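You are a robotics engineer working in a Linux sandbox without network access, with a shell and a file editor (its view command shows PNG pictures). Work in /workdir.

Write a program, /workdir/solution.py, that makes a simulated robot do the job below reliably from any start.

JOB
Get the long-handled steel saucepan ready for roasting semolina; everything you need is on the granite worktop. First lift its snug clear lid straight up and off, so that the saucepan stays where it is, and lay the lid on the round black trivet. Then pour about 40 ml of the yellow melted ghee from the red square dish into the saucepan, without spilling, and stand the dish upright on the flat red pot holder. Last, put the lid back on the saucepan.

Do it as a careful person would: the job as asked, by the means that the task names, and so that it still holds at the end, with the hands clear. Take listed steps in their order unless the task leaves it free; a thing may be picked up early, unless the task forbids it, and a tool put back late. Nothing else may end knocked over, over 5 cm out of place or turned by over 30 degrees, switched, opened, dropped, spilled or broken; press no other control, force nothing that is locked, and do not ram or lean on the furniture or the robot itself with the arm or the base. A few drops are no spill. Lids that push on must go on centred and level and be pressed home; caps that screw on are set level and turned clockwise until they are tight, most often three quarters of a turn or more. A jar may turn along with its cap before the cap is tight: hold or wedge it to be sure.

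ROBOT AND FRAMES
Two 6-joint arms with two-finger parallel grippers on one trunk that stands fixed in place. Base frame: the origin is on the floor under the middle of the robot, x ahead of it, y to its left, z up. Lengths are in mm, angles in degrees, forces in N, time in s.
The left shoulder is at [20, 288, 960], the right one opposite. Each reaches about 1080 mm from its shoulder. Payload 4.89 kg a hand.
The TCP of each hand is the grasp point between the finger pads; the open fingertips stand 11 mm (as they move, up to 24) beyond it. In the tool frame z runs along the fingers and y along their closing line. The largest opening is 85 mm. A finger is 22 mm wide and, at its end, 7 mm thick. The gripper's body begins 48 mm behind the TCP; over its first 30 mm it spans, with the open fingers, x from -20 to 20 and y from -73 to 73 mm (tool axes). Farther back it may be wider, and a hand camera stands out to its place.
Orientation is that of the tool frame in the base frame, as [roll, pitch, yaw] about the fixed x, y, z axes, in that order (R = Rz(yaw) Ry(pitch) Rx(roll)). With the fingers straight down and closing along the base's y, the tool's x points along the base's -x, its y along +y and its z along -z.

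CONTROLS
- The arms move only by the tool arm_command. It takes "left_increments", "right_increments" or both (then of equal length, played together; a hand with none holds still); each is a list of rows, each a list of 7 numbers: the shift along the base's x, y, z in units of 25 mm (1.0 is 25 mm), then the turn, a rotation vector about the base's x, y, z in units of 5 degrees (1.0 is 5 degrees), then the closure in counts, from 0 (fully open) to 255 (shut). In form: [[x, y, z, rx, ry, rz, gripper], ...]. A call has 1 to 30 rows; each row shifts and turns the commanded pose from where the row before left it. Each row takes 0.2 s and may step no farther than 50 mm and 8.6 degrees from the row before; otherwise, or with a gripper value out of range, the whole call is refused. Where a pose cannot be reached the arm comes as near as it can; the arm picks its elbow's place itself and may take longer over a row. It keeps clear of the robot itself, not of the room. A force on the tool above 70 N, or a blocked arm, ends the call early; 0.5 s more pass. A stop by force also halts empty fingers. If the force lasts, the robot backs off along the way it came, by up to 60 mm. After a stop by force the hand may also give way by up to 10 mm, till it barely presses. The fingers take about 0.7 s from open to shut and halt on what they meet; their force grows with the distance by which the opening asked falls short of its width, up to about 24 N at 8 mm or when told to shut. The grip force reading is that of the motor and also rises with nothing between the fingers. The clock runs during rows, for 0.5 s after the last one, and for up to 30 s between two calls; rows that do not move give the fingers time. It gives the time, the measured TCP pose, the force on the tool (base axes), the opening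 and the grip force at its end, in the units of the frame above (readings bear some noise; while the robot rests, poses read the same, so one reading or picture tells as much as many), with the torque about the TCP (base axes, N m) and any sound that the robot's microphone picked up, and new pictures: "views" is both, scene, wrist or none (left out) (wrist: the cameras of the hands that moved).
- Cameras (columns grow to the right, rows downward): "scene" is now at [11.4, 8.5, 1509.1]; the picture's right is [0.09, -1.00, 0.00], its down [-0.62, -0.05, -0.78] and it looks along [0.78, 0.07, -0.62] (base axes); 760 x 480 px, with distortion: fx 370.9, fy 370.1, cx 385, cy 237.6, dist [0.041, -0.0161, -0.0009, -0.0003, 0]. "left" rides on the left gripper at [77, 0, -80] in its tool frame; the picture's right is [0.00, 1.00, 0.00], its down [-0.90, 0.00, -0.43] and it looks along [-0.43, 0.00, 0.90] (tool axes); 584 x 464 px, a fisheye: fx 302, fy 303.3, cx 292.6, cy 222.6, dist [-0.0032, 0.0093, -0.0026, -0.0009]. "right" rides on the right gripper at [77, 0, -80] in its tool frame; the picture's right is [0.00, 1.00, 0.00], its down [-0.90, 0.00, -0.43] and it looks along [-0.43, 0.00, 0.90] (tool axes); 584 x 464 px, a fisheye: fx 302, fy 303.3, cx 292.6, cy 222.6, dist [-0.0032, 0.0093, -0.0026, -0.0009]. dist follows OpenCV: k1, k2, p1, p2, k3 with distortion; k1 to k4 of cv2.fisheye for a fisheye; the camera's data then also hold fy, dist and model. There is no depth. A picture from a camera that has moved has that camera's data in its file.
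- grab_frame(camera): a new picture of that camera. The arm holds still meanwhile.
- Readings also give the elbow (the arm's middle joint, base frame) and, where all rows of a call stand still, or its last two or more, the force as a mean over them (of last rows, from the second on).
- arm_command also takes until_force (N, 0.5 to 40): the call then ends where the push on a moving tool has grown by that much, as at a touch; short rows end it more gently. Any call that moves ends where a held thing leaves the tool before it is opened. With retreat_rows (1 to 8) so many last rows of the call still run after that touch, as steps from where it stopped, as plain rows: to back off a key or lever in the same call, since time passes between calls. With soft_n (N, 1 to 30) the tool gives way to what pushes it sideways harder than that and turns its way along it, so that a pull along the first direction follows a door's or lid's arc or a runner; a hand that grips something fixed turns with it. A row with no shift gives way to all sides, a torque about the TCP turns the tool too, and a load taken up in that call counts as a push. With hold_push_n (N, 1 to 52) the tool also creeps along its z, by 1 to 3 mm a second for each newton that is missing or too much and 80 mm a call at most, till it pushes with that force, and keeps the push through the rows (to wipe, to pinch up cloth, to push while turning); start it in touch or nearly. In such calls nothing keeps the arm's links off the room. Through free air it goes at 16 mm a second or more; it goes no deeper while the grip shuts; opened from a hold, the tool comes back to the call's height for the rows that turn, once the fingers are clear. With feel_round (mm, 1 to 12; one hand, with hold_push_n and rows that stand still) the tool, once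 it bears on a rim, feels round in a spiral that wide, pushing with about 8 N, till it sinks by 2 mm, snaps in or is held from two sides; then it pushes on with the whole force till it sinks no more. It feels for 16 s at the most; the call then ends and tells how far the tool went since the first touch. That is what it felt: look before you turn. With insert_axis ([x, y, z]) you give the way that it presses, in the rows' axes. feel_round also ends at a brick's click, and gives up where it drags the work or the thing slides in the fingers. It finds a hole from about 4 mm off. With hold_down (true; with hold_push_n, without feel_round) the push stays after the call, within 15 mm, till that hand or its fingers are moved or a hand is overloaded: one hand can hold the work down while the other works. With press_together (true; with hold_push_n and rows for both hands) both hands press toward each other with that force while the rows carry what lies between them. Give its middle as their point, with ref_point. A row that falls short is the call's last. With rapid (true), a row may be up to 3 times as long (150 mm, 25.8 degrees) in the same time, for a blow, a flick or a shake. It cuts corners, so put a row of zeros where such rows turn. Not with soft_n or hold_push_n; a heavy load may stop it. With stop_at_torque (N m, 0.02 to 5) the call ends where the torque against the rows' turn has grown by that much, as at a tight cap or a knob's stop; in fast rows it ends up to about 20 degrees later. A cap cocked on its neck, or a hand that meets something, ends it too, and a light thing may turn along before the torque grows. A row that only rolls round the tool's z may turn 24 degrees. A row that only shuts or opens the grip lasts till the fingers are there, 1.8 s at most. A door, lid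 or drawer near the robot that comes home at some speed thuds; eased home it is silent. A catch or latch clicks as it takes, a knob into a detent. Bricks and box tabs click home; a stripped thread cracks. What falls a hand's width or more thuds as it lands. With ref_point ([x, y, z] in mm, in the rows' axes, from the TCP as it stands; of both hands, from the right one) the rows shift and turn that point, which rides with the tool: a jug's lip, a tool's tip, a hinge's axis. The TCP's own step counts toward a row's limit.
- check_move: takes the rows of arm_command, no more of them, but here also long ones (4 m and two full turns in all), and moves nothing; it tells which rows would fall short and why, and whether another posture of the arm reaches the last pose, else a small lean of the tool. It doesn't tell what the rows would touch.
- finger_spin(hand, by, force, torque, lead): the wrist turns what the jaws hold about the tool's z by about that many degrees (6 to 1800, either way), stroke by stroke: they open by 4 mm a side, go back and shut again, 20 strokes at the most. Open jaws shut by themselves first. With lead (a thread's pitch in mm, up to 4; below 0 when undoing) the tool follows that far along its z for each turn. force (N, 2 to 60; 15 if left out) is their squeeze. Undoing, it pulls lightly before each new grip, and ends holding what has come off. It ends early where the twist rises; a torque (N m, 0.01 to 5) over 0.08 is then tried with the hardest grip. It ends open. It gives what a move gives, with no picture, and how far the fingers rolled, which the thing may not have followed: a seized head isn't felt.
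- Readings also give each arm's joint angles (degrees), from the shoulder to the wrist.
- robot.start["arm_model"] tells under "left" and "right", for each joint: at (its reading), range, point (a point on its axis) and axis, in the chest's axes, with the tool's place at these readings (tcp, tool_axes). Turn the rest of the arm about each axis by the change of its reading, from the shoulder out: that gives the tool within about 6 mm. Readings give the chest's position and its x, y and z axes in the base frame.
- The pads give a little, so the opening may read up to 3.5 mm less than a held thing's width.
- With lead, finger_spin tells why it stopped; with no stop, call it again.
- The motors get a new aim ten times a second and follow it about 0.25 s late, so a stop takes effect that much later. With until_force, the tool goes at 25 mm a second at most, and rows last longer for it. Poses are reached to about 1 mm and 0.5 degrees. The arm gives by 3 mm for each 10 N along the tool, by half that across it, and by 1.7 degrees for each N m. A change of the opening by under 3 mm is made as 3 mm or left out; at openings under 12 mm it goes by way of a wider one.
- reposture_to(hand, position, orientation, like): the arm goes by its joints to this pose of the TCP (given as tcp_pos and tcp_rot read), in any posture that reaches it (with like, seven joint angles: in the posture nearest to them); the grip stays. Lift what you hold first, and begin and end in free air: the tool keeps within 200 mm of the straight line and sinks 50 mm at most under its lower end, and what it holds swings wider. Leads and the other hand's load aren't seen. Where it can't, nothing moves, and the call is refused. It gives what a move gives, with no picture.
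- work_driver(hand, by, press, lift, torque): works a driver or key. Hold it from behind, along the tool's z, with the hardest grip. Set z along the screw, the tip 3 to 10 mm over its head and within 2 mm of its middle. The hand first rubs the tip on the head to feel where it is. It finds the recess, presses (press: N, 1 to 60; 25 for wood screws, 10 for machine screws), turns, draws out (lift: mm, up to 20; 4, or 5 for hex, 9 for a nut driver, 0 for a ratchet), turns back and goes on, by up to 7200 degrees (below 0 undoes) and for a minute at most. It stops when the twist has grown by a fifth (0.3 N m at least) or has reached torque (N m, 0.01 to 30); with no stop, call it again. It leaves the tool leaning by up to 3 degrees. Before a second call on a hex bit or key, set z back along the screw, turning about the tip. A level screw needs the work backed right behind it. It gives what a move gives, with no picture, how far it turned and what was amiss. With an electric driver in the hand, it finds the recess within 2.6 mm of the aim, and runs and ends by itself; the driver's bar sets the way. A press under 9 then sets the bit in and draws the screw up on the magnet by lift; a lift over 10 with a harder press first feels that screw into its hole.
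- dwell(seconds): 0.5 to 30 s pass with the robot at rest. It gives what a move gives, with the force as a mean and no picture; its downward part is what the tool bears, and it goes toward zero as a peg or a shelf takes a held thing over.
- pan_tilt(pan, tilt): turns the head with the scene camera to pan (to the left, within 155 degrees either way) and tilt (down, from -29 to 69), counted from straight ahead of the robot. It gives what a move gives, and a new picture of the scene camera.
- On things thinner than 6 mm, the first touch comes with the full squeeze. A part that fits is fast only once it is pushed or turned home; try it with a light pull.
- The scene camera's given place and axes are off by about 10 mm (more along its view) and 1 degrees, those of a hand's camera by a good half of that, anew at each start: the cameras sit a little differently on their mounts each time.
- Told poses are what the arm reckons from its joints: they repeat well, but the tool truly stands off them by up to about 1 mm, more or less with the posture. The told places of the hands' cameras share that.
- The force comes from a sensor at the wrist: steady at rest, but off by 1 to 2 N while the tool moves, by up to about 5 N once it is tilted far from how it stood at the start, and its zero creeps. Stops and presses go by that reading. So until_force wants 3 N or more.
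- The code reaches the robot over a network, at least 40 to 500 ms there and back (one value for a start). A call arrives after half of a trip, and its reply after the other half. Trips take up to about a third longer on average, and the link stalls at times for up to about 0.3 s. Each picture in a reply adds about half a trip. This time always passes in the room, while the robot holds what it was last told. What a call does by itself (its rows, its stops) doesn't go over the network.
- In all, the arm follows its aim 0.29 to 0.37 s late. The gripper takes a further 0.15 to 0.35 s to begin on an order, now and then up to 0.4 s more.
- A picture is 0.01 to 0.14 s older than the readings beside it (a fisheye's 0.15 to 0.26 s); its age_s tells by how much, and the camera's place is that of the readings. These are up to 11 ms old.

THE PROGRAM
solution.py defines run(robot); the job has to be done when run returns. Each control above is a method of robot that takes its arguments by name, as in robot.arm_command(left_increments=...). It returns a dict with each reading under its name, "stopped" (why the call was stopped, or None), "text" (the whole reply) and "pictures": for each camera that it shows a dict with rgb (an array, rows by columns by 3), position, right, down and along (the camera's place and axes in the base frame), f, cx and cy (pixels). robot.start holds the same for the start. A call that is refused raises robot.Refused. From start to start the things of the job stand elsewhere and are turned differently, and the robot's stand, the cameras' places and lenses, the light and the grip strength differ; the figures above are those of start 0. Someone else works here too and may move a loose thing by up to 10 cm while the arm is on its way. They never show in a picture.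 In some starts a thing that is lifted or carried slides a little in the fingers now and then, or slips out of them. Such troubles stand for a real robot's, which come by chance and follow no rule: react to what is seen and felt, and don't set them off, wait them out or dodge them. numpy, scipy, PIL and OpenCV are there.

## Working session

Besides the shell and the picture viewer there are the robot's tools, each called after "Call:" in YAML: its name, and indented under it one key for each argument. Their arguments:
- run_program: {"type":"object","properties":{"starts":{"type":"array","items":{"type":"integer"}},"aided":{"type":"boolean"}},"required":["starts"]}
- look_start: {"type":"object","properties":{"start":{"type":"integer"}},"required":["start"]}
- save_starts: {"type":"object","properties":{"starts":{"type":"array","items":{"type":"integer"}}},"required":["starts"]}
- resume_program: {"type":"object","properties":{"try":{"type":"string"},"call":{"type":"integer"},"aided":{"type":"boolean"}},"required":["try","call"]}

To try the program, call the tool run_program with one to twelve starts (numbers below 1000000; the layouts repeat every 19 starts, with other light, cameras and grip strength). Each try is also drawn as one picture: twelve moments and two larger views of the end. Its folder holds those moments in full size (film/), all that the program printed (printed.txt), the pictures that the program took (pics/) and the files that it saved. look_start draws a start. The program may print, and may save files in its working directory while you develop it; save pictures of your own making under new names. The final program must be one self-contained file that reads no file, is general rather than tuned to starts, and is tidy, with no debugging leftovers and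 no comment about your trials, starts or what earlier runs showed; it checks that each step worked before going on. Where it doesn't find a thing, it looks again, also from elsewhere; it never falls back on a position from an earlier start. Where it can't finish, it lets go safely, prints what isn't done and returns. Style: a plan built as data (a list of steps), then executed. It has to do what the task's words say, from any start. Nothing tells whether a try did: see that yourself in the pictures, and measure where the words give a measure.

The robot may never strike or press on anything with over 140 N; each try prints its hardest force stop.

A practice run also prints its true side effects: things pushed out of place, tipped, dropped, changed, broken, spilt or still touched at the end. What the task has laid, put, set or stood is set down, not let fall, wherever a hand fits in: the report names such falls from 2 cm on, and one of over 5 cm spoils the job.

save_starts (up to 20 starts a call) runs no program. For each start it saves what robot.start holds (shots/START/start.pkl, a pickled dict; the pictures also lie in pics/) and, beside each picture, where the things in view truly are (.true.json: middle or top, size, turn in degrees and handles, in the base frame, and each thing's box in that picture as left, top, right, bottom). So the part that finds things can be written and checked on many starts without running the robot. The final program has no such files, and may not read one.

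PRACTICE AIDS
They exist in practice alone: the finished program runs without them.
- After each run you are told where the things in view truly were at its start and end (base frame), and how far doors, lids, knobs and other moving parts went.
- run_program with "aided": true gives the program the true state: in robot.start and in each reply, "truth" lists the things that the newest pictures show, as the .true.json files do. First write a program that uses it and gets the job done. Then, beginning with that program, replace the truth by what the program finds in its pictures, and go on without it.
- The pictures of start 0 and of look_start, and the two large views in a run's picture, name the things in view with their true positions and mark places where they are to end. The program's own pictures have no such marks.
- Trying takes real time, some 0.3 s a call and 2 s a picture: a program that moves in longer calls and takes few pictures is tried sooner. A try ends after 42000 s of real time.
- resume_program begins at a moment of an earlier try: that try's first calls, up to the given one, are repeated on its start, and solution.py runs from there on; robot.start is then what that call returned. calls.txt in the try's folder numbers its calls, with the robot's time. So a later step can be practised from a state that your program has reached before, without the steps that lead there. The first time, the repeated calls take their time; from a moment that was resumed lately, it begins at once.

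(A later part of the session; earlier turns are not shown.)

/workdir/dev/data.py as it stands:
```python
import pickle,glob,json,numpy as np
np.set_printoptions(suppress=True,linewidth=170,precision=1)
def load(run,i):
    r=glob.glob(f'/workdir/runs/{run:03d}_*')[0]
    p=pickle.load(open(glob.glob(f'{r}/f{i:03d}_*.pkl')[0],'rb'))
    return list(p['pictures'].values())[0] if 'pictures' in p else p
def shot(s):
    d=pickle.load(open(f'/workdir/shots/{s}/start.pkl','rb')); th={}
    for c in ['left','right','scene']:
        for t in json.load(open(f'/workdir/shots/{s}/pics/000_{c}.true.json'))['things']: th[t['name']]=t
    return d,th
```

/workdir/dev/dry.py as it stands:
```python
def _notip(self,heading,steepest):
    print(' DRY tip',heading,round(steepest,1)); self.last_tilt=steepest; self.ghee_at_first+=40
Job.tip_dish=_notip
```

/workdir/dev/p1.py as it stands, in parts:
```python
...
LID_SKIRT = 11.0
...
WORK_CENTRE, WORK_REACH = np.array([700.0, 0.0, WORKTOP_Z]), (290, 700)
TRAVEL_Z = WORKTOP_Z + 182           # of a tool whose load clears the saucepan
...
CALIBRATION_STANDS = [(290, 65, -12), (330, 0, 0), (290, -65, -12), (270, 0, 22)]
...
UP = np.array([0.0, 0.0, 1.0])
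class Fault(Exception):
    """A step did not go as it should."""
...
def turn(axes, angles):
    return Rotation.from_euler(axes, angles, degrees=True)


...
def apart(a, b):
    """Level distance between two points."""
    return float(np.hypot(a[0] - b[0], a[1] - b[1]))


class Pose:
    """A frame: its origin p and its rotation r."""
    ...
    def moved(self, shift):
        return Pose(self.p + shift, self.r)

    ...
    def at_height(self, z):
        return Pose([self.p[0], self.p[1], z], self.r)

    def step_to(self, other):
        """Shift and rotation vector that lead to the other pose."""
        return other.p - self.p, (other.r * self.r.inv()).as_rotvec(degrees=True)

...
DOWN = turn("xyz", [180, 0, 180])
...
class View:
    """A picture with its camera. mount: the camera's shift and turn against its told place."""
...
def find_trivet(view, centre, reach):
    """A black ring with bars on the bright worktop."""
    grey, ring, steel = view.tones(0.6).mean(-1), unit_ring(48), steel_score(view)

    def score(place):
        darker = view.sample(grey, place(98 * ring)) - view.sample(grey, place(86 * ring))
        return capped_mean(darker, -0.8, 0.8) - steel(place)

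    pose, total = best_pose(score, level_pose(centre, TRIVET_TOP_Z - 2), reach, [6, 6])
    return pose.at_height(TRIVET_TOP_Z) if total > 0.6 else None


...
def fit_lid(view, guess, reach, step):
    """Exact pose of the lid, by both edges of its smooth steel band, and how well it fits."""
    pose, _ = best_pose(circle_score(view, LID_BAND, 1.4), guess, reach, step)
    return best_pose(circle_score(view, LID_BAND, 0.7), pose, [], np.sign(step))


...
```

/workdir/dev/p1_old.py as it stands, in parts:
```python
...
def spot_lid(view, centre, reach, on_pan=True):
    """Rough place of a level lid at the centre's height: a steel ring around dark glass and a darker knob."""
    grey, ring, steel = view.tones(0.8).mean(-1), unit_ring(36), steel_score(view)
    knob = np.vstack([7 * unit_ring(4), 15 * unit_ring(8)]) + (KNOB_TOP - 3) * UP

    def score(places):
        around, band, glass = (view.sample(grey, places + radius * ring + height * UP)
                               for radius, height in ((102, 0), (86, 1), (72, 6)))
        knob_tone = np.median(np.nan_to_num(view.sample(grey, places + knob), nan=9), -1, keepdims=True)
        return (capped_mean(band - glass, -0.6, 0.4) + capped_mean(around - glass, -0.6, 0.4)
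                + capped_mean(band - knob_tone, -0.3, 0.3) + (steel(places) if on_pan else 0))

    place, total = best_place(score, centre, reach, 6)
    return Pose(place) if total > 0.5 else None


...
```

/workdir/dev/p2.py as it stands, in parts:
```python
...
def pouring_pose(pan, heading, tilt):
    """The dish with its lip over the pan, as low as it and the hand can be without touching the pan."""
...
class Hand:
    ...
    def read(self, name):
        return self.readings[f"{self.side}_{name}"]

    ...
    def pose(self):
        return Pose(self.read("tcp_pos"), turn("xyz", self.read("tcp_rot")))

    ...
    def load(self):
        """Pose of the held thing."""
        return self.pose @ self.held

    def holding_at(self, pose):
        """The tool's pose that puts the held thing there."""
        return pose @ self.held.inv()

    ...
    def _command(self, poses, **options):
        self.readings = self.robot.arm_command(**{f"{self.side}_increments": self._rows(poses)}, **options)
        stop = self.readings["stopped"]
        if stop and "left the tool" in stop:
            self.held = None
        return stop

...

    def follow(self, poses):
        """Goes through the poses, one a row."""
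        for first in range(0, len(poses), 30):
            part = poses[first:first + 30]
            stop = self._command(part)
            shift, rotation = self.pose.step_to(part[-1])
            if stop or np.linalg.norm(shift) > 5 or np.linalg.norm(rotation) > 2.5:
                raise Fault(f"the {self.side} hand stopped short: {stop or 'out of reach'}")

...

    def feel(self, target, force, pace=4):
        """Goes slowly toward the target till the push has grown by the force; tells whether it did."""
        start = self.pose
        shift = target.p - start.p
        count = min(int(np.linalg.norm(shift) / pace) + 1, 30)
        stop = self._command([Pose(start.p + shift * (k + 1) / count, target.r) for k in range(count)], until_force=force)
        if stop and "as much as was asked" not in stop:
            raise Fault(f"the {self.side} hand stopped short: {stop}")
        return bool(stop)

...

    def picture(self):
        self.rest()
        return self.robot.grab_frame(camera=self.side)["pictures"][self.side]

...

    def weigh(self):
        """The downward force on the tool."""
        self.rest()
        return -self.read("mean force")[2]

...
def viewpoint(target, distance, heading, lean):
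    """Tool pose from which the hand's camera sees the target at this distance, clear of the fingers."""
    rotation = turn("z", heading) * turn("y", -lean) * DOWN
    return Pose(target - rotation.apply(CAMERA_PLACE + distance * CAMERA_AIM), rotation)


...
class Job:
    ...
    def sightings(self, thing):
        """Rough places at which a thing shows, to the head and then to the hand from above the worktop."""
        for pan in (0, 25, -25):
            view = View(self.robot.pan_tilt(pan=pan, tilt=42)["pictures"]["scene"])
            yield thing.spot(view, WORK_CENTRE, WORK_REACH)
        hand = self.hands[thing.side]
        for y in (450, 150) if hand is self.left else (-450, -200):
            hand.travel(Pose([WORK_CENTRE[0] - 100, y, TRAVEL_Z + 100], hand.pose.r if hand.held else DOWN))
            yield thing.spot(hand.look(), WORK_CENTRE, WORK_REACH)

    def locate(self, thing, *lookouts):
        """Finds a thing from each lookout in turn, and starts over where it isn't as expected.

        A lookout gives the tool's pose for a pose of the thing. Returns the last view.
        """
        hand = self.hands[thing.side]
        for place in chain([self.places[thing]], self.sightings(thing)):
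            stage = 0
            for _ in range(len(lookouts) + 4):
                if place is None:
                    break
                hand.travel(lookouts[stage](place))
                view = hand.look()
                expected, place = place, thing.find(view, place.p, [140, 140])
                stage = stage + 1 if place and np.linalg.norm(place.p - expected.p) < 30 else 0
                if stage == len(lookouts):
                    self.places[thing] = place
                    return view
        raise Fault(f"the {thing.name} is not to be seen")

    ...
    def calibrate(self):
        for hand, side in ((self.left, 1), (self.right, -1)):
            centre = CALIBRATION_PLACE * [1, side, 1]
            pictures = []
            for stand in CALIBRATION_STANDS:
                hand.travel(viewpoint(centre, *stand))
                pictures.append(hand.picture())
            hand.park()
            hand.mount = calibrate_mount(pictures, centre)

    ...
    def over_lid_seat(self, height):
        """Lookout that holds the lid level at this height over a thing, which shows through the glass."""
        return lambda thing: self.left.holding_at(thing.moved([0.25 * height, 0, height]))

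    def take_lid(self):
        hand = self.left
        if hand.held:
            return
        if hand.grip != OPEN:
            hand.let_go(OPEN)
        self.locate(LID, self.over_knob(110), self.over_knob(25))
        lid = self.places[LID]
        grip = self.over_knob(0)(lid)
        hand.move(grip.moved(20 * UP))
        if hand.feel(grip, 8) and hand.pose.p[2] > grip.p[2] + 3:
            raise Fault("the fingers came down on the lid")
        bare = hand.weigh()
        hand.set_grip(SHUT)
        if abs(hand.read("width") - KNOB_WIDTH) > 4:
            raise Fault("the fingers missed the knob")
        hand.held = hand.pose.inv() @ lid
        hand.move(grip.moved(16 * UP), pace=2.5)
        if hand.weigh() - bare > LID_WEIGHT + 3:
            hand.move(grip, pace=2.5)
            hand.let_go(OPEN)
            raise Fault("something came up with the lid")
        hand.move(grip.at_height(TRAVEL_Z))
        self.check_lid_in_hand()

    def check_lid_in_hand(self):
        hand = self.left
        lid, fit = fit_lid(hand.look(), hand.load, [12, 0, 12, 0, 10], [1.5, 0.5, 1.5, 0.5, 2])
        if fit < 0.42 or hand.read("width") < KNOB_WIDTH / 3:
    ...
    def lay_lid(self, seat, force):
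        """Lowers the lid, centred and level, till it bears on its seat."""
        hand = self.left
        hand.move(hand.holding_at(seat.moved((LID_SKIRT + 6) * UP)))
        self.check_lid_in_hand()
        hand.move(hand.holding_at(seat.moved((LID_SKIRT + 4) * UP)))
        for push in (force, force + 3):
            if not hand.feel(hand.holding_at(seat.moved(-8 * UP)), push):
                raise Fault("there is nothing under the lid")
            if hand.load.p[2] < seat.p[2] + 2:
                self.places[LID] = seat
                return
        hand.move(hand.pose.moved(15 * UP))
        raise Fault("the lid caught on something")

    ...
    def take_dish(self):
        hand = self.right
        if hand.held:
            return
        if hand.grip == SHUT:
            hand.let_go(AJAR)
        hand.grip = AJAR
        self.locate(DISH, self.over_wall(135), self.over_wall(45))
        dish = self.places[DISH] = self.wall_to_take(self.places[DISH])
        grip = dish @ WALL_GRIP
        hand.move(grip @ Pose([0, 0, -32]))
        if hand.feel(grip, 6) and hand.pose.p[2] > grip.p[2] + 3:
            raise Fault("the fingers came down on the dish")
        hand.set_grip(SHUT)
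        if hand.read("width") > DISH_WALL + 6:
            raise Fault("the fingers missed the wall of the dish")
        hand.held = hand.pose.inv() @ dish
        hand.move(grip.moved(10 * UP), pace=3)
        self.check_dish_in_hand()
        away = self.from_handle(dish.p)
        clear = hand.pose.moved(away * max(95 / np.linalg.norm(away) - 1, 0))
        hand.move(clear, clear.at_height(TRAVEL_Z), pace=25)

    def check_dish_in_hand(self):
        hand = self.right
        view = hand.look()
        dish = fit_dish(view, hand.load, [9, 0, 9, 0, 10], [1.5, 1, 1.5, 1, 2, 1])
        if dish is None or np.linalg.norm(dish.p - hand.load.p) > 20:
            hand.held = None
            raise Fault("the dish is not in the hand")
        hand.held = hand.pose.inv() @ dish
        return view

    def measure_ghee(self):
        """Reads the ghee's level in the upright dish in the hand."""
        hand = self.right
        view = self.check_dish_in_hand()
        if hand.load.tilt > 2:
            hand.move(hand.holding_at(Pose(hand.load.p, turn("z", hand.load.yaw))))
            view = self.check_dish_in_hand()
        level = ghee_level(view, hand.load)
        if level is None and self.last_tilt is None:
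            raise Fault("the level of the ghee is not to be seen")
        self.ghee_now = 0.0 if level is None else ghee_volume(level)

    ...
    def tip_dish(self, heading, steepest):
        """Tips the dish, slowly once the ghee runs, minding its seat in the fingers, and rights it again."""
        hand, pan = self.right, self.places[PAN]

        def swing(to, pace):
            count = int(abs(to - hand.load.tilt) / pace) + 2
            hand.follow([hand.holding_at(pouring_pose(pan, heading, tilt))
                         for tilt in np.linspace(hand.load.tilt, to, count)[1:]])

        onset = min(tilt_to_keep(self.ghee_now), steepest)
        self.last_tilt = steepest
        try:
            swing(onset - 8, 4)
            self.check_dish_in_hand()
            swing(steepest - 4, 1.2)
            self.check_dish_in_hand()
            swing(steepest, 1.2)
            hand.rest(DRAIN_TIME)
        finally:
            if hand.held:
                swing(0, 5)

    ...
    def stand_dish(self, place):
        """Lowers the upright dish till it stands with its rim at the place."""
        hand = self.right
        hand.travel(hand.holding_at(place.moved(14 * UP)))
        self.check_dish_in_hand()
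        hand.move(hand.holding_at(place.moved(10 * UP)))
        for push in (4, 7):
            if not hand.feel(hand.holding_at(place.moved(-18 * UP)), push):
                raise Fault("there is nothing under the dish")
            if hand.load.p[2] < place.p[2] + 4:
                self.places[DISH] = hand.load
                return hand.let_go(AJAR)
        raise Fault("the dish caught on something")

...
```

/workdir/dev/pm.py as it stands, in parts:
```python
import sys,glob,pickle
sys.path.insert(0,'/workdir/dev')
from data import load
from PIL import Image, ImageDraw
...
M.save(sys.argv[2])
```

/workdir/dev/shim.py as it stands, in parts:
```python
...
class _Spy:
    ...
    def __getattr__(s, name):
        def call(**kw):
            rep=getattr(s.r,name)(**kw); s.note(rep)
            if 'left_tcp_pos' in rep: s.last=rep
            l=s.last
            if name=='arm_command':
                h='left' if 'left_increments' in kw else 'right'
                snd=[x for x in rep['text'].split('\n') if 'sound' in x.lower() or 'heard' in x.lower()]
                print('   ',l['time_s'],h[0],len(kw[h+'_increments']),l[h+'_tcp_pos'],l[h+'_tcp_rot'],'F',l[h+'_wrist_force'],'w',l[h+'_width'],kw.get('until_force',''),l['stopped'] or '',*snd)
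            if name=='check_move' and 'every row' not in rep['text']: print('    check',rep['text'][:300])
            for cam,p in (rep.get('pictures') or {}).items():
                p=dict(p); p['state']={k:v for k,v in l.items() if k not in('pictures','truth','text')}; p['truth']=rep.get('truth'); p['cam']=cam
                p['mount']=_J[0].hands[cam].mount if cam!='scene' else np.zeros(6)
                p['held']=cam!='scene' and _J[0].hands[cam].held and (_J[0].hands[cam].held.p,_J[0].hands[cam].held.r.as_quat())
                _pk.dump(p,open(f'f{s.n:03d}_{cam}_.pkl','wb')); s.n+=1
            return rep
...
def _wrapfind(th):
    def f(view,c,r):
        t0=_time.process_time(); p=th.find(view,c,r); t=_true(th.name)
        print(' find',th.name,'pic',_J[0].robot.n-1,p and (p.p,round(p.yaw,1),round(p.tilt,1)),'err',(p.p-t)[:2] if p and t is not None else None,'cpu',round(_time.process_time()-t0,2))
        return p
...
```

Call:
run_program:
  starts: [0]
  aided: true

```text
start 0: the program ran to its end; ended at 206 s after 140 calls; force stops 0; side effects: none; picture: runs/007_start0/film.png
truly, at the start (base frame, mm): saucepan lid middle [650.0, 100.0, 1015.0], turned -90.0 degrees; trivet middle [582.0, 545.0, 909.0], turned 79.0 degrees; red square dish middle [577.0, -387.0, 926.0], turned 157.0 degrees; saucepan middle [650.0, 17.0, 949.0], turned -90.0 degrees; pot holder middle [792.0, -469.0, 906.0], turned -7.0 degrees
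truly, at the end (base frame, mm): saucepan lid middle [651.0, 100.0, 1015.0], turned -90.0 degrees; trivet middle [582.0, 545.0, 909.0], turned 79.0 degrees; red square dish middle [577.0, -387.0, 926.0], turned 157.0 degrees; saucepan middle [650.0, 17.0, 949.0], turned -90.0 degrees; pot holder middle [792.0, -469.0, 906.0], turned -7.0 degrees
truly, parts that move: top baking unit drawer slides from 0 (shut) to 475 (open) mm: 0 at the start, 0 to 0 on the way, 0 at the end; simmer burner knob turns from 0 (shut) to 170 (open) degrees: 0 at the start, 0 to 0 on the way, 0 at the end
-0.1, 179.9] F [0.1, -0.1, -2.6] w 40.8  
 find trivet pic 33 None err None cpu 0.06
lay the lid on the trivet: the trivet is not to be seen
    138.6 l 1 [616.5, 547.9, 1094.7] [179.9, -0.1, 179.9] F [-0.1, -0.1, -2.5] w 40.8  
 find trivet pic 34 None err None cpu 0.07
    143.1 l 1 [619.5, 547.2, 1094.0] [179.9, -0.1, 179.9] F [0.5, 0.5, -3.8] w 40.8  
 find trivet pic 36 None err None cpu 0.06
    147.7 l 1 [620.8, 550.8, 1094.8] [179.9, -0.1, 179.9] F [0.3, 0.2, -2.8] w 40.8  
 find trivet pic 38 None err None cpu 0.06
    153.3 l 5 [599.9, 449.7, 1181.7] [179.9, -0.1, 179.9] F [0.8, 1.1, -3.1] w 40.8  
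    157.8 l 9 [599.9, 150.2, 1182.8] [179.9, -0.1, 179.9] F [-0.7, 0.5, -3.2] w 40.8  
    162.7 l 11 [611.0, 539.8, 1094.5] [179.8, -0.1, 179.9] F [-0.3, 1.2, -2.5] w 40.8  
 find trivet pic 42 None err None cpu 0.06
lay the lid on the trivet: the trivet is not to be seen
    165.3 l 1 [617.1, 547.8, 1094.3] [179.9, -0.1, 179.9] F [0.3, 0.4, -2.2] w 40.8  
 find trivet pic 43 None err None cpu 0.06
    169.9 l 1 [616.3, 550.1, 1094.4] [179.9, -0.1, 179.9] F [0.5, 0.8, -2.9] w 40.8  
 find trivet pic 45 None err None cpu 0.06
    174.4 l 1 [622.1, 555.1, 1094.7] [179.9, -0.1, 179.9] F [0.6, 0.5, -3.3] w 40.8  
 find trivet pic 47 None err None cpu 0.06
    180.3 l 6 [599.4, 450.2, 1181.9] [179.9, -0.1, 179.9] F [0.2, 0.4, -3.4] w 40.8  
    184.9 l 9 [600.0, 149.6, 1181.6] [179.9, -0.1, 179.9] F [0.1, 0.4, -2.9] w 40.8  
    189.8 l 11 [612.1, 540.7, 1094.5] [179.8, -0.1, 179.9] F [0.3, 0.7, -3.2] w 40.8  
 find trivet pic 51 None err None cpu 0.07
lay the lid on the trivet: the trivet is not to be seen
 handle -90.0 -90.0
    192.4 r 1 [480.2, -520.1, 1199.8] [-179.8, -0.2, 179.9] F [-0.2, 0.7, -1.0] w 85.1  
    195.9 l 13 [650.2, 99.3, 1070.2] [-179.8, 0.0, 179.9] F [-0.2, 0.3, -3.0] w 40.8  
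    198.4 l 27 [650.3, 99.8, 1044.2] [-180.0, 0.1, -179.7] F [1.3, 0.7, -1.4] w 40.8 5 stopped in row 9 (left hand): the force on the tool changed by as much as was asked; the commanded pose now lies on the row's line, as far along as the tool got
    200.1 l 1 [650.3, 99.8, 1044.6] [-180.0, 0.1, -179.7] F [0.7, 0.0, 0.5] w 84.8  
    201.9 l 5 [650.1, 99.8, 1098.9] [-180.0, 0.2, -179.7] F [0.7, 0.5, -0.3] w 84.8  
    205.4 l 13 [479.2, 520.2, 1200.8] [179.8, -0.2, 179.8] F [0.4, 0.6, 0.4] w 84.8  
Not done: lay the lid on the trivet; pour 40 ml of ghee into the saucepan; stand the dish on the pot holder; put the lid back on the saucepan; take the hands clear
```

```bash
cd /workdir; head -75 runs/007_start0/printed.txt | cut -c1-200; python3 dev/pm.py 7 v.png 3 0.9 4 7 8 11 12 14 15 16 17
```

```text
STEP find the things on the worktop 0.0
    3.0 l 11 [479.5, 520.4, 1199.7] [-179.9, 0.0, 180.0] F [0.9, 0.5, -0.2] w 85.1  
    6.1 r 11 [480.1, -520.1, 1200.2] [179.9, 0.1, 179.9] F [0.2, 0.3, -0.2] w 85.1  
STEP calibrate the hand cameras 12.2
    15.4 l 11 [647.9, 346.3, 1142.6] [179.9, -11.9, -115.0] F [0.7, 0.6, 0.6] w 85.1  
    20.0 l 11 [604.4, 329.7, 1180.1] [180.0, -0.2, -179.9] F [-0.4, 0.6, -1.1] w 85.1  
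    24.5 l 11 [647.7, 314.3, 1143.7] [179.9, -11.8, 115.0] F [-0.6, 0.5, -0.7] w 85.1  
    29.3 l 12 [561.2, 330.0, 1104.6] [180.0, 21.9, 179.9] F [0.7, 0.5, 0.3] w 85.1  
    33.2 l 8 [479.2, 519.7, 1200.3] [-179.8, 0.2, 179.7] F [0.2, 0.2, -0.2] w 85.1  
    37.6 r 11 [647.0, -312.1, 1141.8] [180.0, -12.2, -114.7] F [-0.4, -0.9, -0.5] w 85.1  
    42.1 r 11 [603.9, -330.5, 1180.3] [-179.9, -0.1, 179.8] F [0.7, 0.2, -0.8] w 85.1  
    46.7 r 11 [648.3, -346.9, 1143.4] [179.8, -11.8, 114.8] F [-0.9, -0.5, -1.1] w 85.1  
    51.5 r 12 [560.4, -329.8, 1105.3] [-179.7, 21.8, -179.8] F [0.7, 0.3, -0.2] w 85.1  
    55.4 r 8 [480.0, -520.1, 1199.8] [179.7, 0.1, 179.9] F [-0.2, 0.2, -0.8] w 85.1  
 mounts [6.5, 1.46, -0.95, 0.02, 0.96, -0.07] [2.1, 0.01, 11.71, -0.6, 0.07, -0.42]
STEP lay the lid on the trivet 55.4
    60.1 l 13 [659.0, 104.1, 1155.3] [179.6, -0.2, -179.7] F [0.1, 1.1, -1.3] w 85.1  
 find lid pic 12 (array([649.3,  99.7, 997. ]), 0.0, 0.0) err [-0.7 -0.3] cpu 0.24
    62.9 l 1 [649.4, 99.5, 1154.9] [-179.8, -0.2, -179.7] F [0.6, 0.3, -0.2] w 85.1  
 find lid pic 13 (array([649.4,  99.7, 997. ]), 0.0, 0.0) err [-0.6 -0.3] cpu 0.26
    66.3 l 4 [650.0, 99.8, 1070.2] [-179.8, 0.2, 179.9] F [0.1, 0.8, -0.1] w 85.1  
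 find lid pic 14 (array([649.5,  99.6, 997. ]), 0.0, 0.0) err [-0.5 -0.4] cpu 0.24
    69.1 l 1 [649.0, 99.6, 1065.6] [179.7, 0.2, 179.9] F [-0.3, 0.5, -0.6] w 85.1  
    71.2 l 6 [649.6, 99.2, 1044.3] [-179.9, -0.3, 179.9] F [0.2, 0.5, 0.1] w 85.1 8 
    74.9 l 1 [649.6, 99.2, 1044.4] [-179.9, -0.3, 179.9] F [0.3, 0.1, 0.3] w 40.8  
    77.6 l 9 [649.6, 100.3, 1061.2] [-179.9, 0.2, 179.9] F [-0.2, 0.7, -2.3] w 40.8  
    79.8 l 1 [649.2, 99.0, 1081.7] [179.6, -0.3, 179.9] F [0.8, 1.1, -3.8] w 40.8  
 held left pic 15 [0.2 0.2 1.4] [-0.1 -0.1  0.1] tilt 0.1
    85.1 l 13 [616.7, 548.1, 1095.2] [179.8, -0.2, 179.9] F [0.7, 0.4, -3.0] w 40.8  
 find trivet pic 16 None err None cpu 0.06
    89.4 l 1 [619.7, 547.7, 1094.4] [-179.7, -0.2, 179.9] F [-0.4, -0.3, -3.1] w 40.8  
 find trivet pic 18 None err None cpu 0.06
    93.9 l 1 [622.0, 550.2, 1094.5] [179.6, 0.1, 179.9] F [0.5, 0.5, -3.1] w 40.8  
 find trivet pic 20 None err None cpu 0.06
    99.6 l 5 [600.9, 449.8, 1181.9] [179.6, 0.1, 179.9] F [-0.6, -0.1, -2.5] w 40.8  
    104.1 l 9 [600.1, 149.5, 1182.2] [179.6, 0.1, 179.9] F [0.7, 0.9, -2.8] w 40.8  
    109.0 l 11 [611.8, 540.4, 1094.2] [-180.0, 0.1, 179.9] F [0.3, 0.1, -2.8] w 40.8  
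 find trivet pic 24 None err None cpu 0.06
lay the lid on the trivet: the trivet is not to be seen
    111.6 l 1 [616.6, 547.7, 1094.3] [-179.8, -0.6, 179.9] F [0.4, -0.1, -3.1] w 40.8  
 find trivet pic 25 None err None cpu 0.06
    116.2 l 1 [616.7, 549.7, 1095.4] [179.7, -0.1, 179.9] F [0.1, 0.0, -3.2] w 40.8  
 find trivet pic 27 None err None cpu 0.06
    120.8 l 1 [620.6, 551.6, 1094.6] [-179.8, 0.1, 179.9] F [0.3, -0.1, -2.8] w 40.8  
 find trivet pic 29 None err None cpu 0.05
    126.6 l 6 [599.9, 449.7, 1182.4] [-179.8, 0.1, 179.9] F [0.3, 1.0, -2.8] w 40.8  
    131.1 l 9 [600.4, 149.3, 1182.1] [-179.8, 0.1, 179.9] F [0.6, 0.0, -2.7] w 40.8  
    136.0 l 11 [611.2, 539.9, 1094.8] [179.8, -0.1, 179.9] F [0.1, -0.1, -2.6] w 40.8  
 find trivet pic 33 None err None cpu 0.06
lay the lid on the trivet: the trivet is not to be seen
    138.6 l 1 [616.5, 547.9, 1094.7] [179.9, -0.1, 179.9] F [-0.1, -0.1, -2.5] w 40.8  
 find trivet pic 34 None err None cpu 0.07
    143.1 l 1 [619.5, 547.2, 1094.0] [179.9, -0.1, 179.9] F [0.5, 0.5, -3.8] w 40.8  
 find trivet pic 36 None err None cpu 0.06
    147.7 l 1 [620.8, 550.8, 1094.8] [179.9, -0.1, 179.9] F [0.3, 0.2, -2.8] w 40.8  
 find trivet pic 38 None err None cpu 0.06
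    153.3 l 5 [599.9, 449.7, 1181.7] [179.9, -0.1, 179.9] F [0.8, 1.1, -3.1] w 40.8  
    157.8 l 9 [599.9, 150.2, 1182.8] [179.9, -0.1, 179.9] F [-0.7, 0.5, -3.2] w 40.8  
    162.7 l 11 [611.0, 539.8, 1094.5] [179.8, -0.1, 179.9] F [-0.3, 1.2, -2.5] w 40.8  
 find trivet pic 42 None err None cpu 0.06
lay the lid on the trivet: the trivet is not to be seen
    165.3 l 1 [617.1, 547.8, 1094.3] [179.9, -0.1, 179.9] F [0.3, 0.4, -2.2] w 40.8  
 find trivet pic 43 None err None cpu 0.06
    169.9 l 1 [616.3, 550.1, 1094.4] [179.9, -0.1, 179.9] F [0.5, 0.8, -2.9] w 40.8  
 find trivet pic 45 None err None cpu 0.06
    174.4 l 1 [622.1, 555.1, 1094.7] [179.9, -0.1, 179.9] F [0.6, 0.5, -3.3] w 40.8  
 find trivet pic 47 None err None cpu 0.06
    180.3 l 6 [599.4, 450.2, 1181.9] [179.9, -0.1, 179.9] F [0.2, 0.4, -3.4] w 40.8  
    184.9 l 9 [600.0, 149.6, 1181.6] [179.9, -0.1, 179.9] F [0.1, 0.4, -2.9] w 40.8  
    189.8 l 11 [612.1, 540.7, 1094.5] [179.8, -0.1, 179.9] F [0.3, 0.7, -3.2] w 40.8  
 find trivet pic 51 None err None cpu 0.07
lay the lid on the trivet: the trivet is not to be seen
 handle -90.0 -90.0
    192.4 r 1 [480.2, -520.1, 1199.8] [-179.8, -0.2, 179.9] F [-0.2, 0.7, -1.0] w 85.1  
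    195.9 l 13 [650.2, 99.3, 1070.2] [-179.8, 0.0, 179.9] F [-0.2, 0.3, -3.0] w 40.8  
```

View /workdir/v.png

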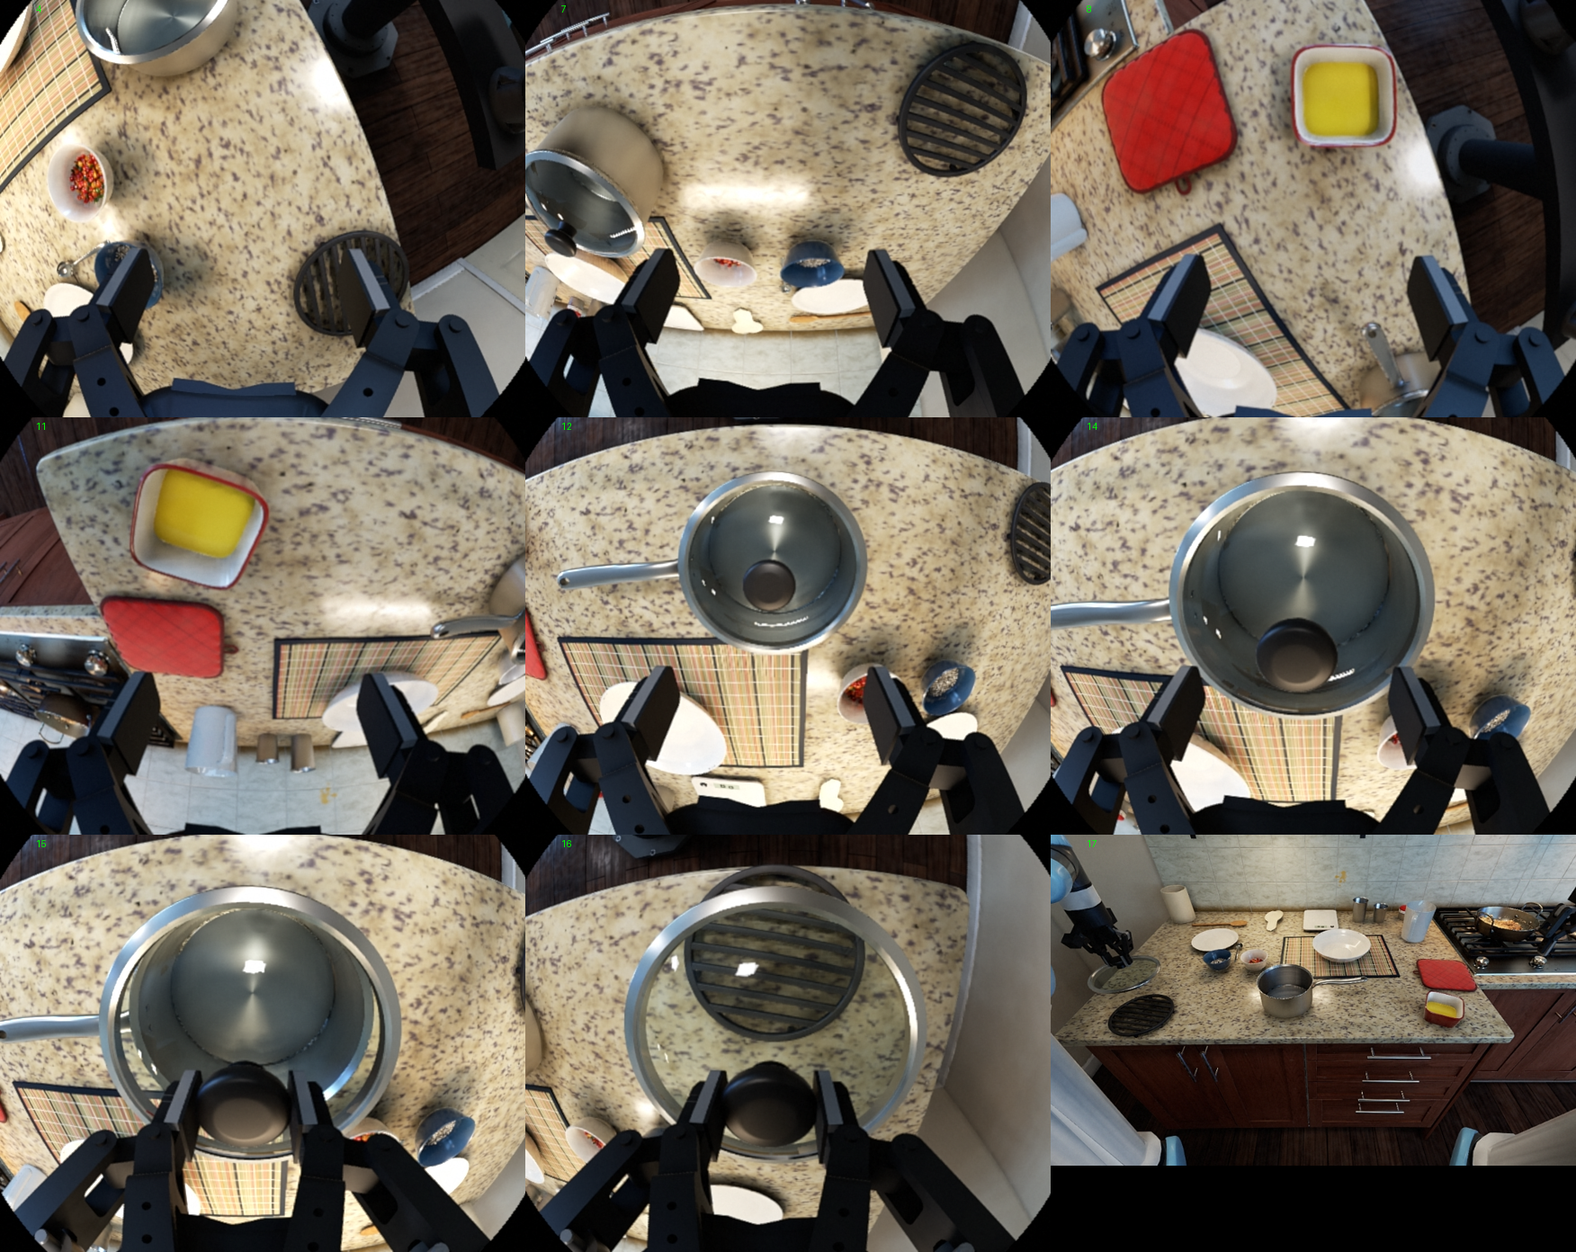

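```bash
cd /workdir; python3 - <<'E'
s=open('dev/p2.py').read()
a=s.index('    def follow(self, poses):'); b=s.index('    def feel(')
s=s[:a]+'''    def follow(self, poses, views="none"):
        """Goes through the poses, one a row."""
        for first in range(0, len(poses), 30):
            part = poses[first:first + 30]
            stop = self._command(part, views=views if first + 30 >= len(poses) else "none")
            shift, rotation = self.pose.step_to(part[-1])
            if stop or np.linalg.norm(shift) > 5 or np.linalg.norm(rotation) > 2.5:
                raise Fault(f"the {self.side} hand stopped short: {stop or 'out of reach'}")

    def path(self, *targets, pace=45):
        """Straight lines to the targets, easing in and out; pace is the longest step of a row."""
        poses = [self.pose]
        for target in targets:
            start = poses[-1]
            shift, rotation = start.step_to(target)
            rows = max(np.linalg.norm(shift) / pace, np.linalg.norm(rotation) / 7.5, 0.01)
            speeds = np.ones(int(np.ceil(rows)))
            if rows > 1.5:
                speeds = np.concatenate([[0.3, 0.7], speeds[2:], [0.7, 0.3]])
            poses += [Pose(start.p + share * shift, Rotation.from_rotvec(share * rotation, degrees=True) * start.r)
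                      for share in np.cumsum(speeds) / speeds.sum()]
        return poses[1:]

    def route(self, target):
        """The way to the target, over the top of the things unless it is close by."""
        start = self.pose
        if apart(start.p, target.p) < 35 and np.linalg.norm(start.step_to(target)[1]) < 15:
            return self.path(target)
        return self.path(*(end.at_height(TRAVEL_Z) for end in (start, target) if end.p[2] < TRAVEL_Z - 5), target)

    def move(self, *targets, pace=45):
        self.follow(self.path(*targets, pace=pace))

    def travel(self, target):
        self.follow(self.route(target))

'''+s[b:]
a=s.index('    def picture(self):'); b=s.index('    def weigh(')
s=s[:a]+'''    def picture(self, way=()):
        """Goes the way, if any, comes to rest and takes a picture."""
        self.follow([*way] + 2 * [way[-1] if way else self.pose], views="wrist")
        pictures = self.readings.get("pictures") or {}
        return pictures.get(self.side) or self.robot.grab_frame(camera=self.side)["pictures"][self.side]

    def look(self, way=()):
        return View(self.picture(way), self.mount)

'''+s[b:]
s=s.replace('''            hand.travel(Pose([WORK_CENTRE[0] - 100, y, TRAVEL_Z + 100], hand.pose.r if hand.held else DOWN))
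            yield thing.spot(hand.look(), WORK_CENTRE, WORK_REACH)''','''            above = Pose([WORK_CENTRE[0] - 100, y, TRAVEL_Z + 100], hand.pose.r if hand.held else DOWN)
            yield thing.spot(hand.look(hand.route(above)), WORK_CENTRE, WORK_REACH)''')
s=s.replace('''                hand.travel(lookouts[stage](place))
                view = hand.look()
''','''                view = hand.look(hand.route(lookouts[stage](place)))
''')
s=s.replace('''            pictures = []
            for stand in CALIBRATION_STANDS:
                hand.travel(viewpoint(centre, *stand))
                pictures.append(hand.picture())
''','''            pictures = [hand.picture(hand.route(viewpoint(centre, *stand))) for stand in CALIBRATION_STANDS]
''')
s=s.replace('thing.moved([0.25 * height, 0, height])','thing.moved([-10, 0, height])')
s=s.replace('''        hand.move(grip.at_height(TRAVEL_Z))
        self.check_lid_in_hand()

    def check_lid_in_hand(self):
        hand = self.left
        lid, fit = fit_lid(hand.look(), hand.load,''','''        self.check_lid_in_hand(hand.path(grip.at_height(TRAVEL_Z)))

    def check_lid_in_hand(self, way):
        """Goes the way and sees how the lid sits in the fingers."""
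        hand = self.left
        lid, fit = fit_lid(hand.look(way), hand.load,''')
s=s.replace('''        hand.move(hand.holding_at(seat.moved((LID_SKIRT + 6) * UP)))
        self.check_lid_in_hand()
''','''        self.check_lid_in_hand(hand.path(hand.holding_at(seat.moved((LID_SKIRT + 8) * UP))))
''')
s=s.replace('''        hand.move(grip.moved(10 * UP), pace=3)
        self.check_dish_in_hand()
''','''        self.check_dish_in_hand(hand.path(grip.moved(10 * UP), pace=3))
''')
s=s.replace('''    def check_dish_in_hand(self):
        hand = self.right
        view = hand.look()
''','''    def check_dish_in_hand(self, way=()):
        """Goes the way and sees how the dish sits in the fingers."""
        hand = self.right
        view = hand.look(way)
''')
s=s.replace('''            hand.move(hand.holding_at(Pose(hand.load.p, turn("z", hand.load.yaw))))
            view = self.check_dish_in_hand()
''','''            view = self.check_dish_in_hand(hand.path(hand.holding_at(Pose(hand.load.p, turn("z", hand.load.yaw)))))
''')
s=s.replace('''            hand.follow([hand.holding_at(pouring_pose(pan, heading, tilt))
                         for tilt in np.linspace(hand.load.tilt, to, count)[1:]])
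''','''            return [hand.holding_at(pouring_pose(pan, heading, tilt))
                    for tilt in np.linspace(hand.load.tilt, to, count)[1:]]
''')
s=s.replace('''            swing(onset - 8, 4)
            self.check_dish_in_hand()
            swing(steepest - 4, 1.2)
            self.check_dish_in_hand()
            swing(steepest, 1.2)
''','''            self.check_dish_in_hand(swing(onset - 8, 4))
            self.check_dish_in_hand(swing(steepest - 4, 1.2))
            hand.follow(swing(steepest, 1.2))
''').replace('                swing(0, 5)','                hand.follow(swing(0, 5))')
s=s.replace('''        hand.travel(hand.holding_at(place.moved(14 * UP)))
        self.check_dish_in_hand()
''','''        self.check_dish_in_hand(hand.route(hand.holding_at(place.moved(16 * UP))))
''')
open('dev/p2.py','w').write(s)
s=open('dev/p1.py').read()
s=s.replace('if total > 0.6 else None','if total > 0.5 else None')
open('dev/p1.py','w').write(s)
s=open('dev/shim.py').read()
s=s.replace("t0=_time.process_time(); p=th.find(view,c,r)","t0=_time.process_time(); _S.clear(); p=th.find(view,c,r)").replace("'cpu',round(","_S[:8],'cpu',round(")
s=s.replace("_J=[]\n","""_J=[]; _S=[]
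_bp=best_pose
def best_pose(*a):
    r=_bp(*a); _S.append(round(float(r[1]),2)); return r
""").replace("l['stopped'] or ''","(l['stopped'] or '')[:75]")
open('dev/shim.py','w').write(s)
E
cat dev/p1.py dev/p2.py dev/shim.py dev/dry.py > solution.py; python3 -c "import solution"
```

```text
(no output)
```

Call:
run_program:
  starts: [0]
  aided: true

```text
start 0: the program ran to its end; ended at 174 s after 73 calls; force stops 0; side effects: none; picture: runs/008_start0/film.png
truly, at the start (base frame, mm): saucepan lid middle [650.0, 100.0, 1015.0], turned -90.0 degrees; trivet middle [582.0, 545.0, 909.0], turned 79.0 degrees; red square dish middle [577.0, -387.0, 926.0], turned 157.0 degrees; saucepan middle [650.0, 17.0, 949.0], turned -90.0 degrees; pot holder middle [792.0, -469.0, 906.0], turned -7.0 degrees
truly, at the end (base frame, mm): saucepan lid middle [651.0, 99.0, 1016.0], turned -90.0 degrees; trivet middle [582.0, 545.0, 909.0], turned 79.0 degrees; red square dish middle [788.0, -476.0, 937.0], turned -180.0 degrees; saucepan middle [650.0, 17.0, 949.0], turned -90.0 degrees; pot holder middle [792.0, -469.0, 906.0], turned -7.0 degrees
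truly, parts that move: top baking unit drawer slides from 0 (shut) to 475 (open) mm: 0 at the start, 0 to 0 on the way, 0 at the end; simmer burner knob turns from 0 (shut) to 170 (open) degrees: 0 at the start, 0 to 0 on the way, 0 at the end; second baking unit drawer slides from 0 (shut) to 475 (open) mm: 0 at the start, 0 to 0 on the way, 0 at the end; power burner knob turns from 0 (shut) to 170 (open) degrees: 0 at the start, 0 to 0 on the way, 0 at the end
0  
    130.4 r 6 [788.2, -552.8, 1091.6] [169.1, 0.1, -180.0] F [-0.1, -0.1, -1.6] w 32.0  
 find dish pic 28 (array([ 788.1, -476.3,  959.7]), 0.5, 1.0) err [ 0.1 -0.3] [1.0, 0.21, 0.3] cpu 0.21
STEP put the lid back on the saucepan 130.4
    134.6 l 15 [586.9, 544.8, 1086.3] [180.0, 0.2, -179.9] F [0.1, 0.9, 0.8] w 85.1  
 find lid pic 29 (array([586.5, 544.7, 929. ]), 0.0, 0.0) err [-0.5 -0.3] [1.05, 0.78, 0.72, 0.8, 0.72] cpu 0.24
    137.0 l 6 [586.1, 544.7, 1002.4] [-179.9, 0.0, -179.9] F [0.8, 0.1, 0.8] w 85.1  
 find lid pic 30 (array([586.7, 544.9, 929. ]), 0.0, 0.0) err [-0.3 -0.1] [0.97, 0.77, 0.74, 0.78, 0.75] cpu 0.26
    138.5 l 1 [587.3, 544.8, 997.4] [-179.9, 0.0, -179.9] F [0.0, 0.8, 0.4] w 85.1  
    140.5 l 6 [586.0, 544.7, 976.8] [-179.9, 0.0, 179.6] F [0.4, 1.0, 0.5] w 85.1 8 
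    144.2 l 1 [586.0, 544.7, 976.8] [179.9, 0.0, 179.6] F [0.1, 0.1, 0.6] w 40.8  
    146.9 l 9 [586.6, 544.9, 992.6] [179.9, 0.0, -179.9] F [0.4, -0.1, -3.3] w 40.8  
    150.2 l 6 [586.8, 544.8, 1082.3] [179.9, 0.0, -179.9] F [0.9, 0.1, -3.1] w 40.8  
 held left pic 31 [0.5 0.2 0.3] [-0.3  0.1 -0.1] tilt 0.2
    154.5 l 15 [638.1, 102.0, 1162.3] [179.9, 0.0, -179.9] F [0.1, 0.8, -2.6] w 40.8  
 find saucepan pic 32 (array([648.6,  99.4, 995. ]), 0.0, 0.0) err [-1.4 -0.6] [0.39, 0.46] cpu 0.25
    156.3 l 3 [638.6, 99.2, 1117.8] [179.9, 0.0, -179.9] F [0.4, 0.5, -3.2] w 40.8  
 find saucepan pic 33 (array([651.7,  99.2, 995. ]), 0.0, 0.0) err [ 1.7 -0.8] [0.35, 0.39] cpu 0.24
    158.3 l 4 [651.4, 99.3, 1063.3] [179.4, 0.0, -179.9] F [-0.1, 0.4, -3.0] w 40.8  
 held left pic 34 [0.7 0.1 0.7] [-0.4  0.3 -0.1] tilt 0.4
    159.9 l 1 [650.7, 98.4, 1059.6] [179.9, 0.5, -179.9] F [0.2, 0.8, -2.6] w 40.8  
    162.0 l 6 [650.4, 99.0, 1045.6] [179.6, 0.6, -179.9] F [0.4, 0.4, -1.0] w 40.8 12 stopped in row 6 (left hand): the force on the tool changed by as much as w
    163.9 l 1 [650.3, 99.1, 1045.3] [179.5, 0.3, -179.9] F [0.4, 0.5, 0.6] w 85.1  
    165.8 l 5 [650.2, 98.6, 1099.8] [179.5, 0.3, -179.9] F [0.7, 0.6, -0.8] w 85.1  
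    167.2 l 3 [651.2, 99.5, 1114.8] [180.0, -0.2, -179.9] F [-0.2, 0.0, -0.7] w 85.1  
 find lid pic 35 (array([651.1,  98.9, 997. ]), 0.0, 0.0) err [ 0.1 -0.1] [1.41, 0.75, 0.69, 0.75, 0.69] cpu 0.25
STEP take the hands clear 167.2
    171.0 l 13 [479.8, 519.5, 1200.0] [179.9, 0.1, -179.9] F [-0.3, -0.2, 0.2] w 85.1  
    173.9 r 10 [479.9, -519.4, 1199.7] [180.0, -0.1, 180.0] F [0.1, -0.2, -0.7] w 32.0  
Done, with 40 ml of ghee poured.
```

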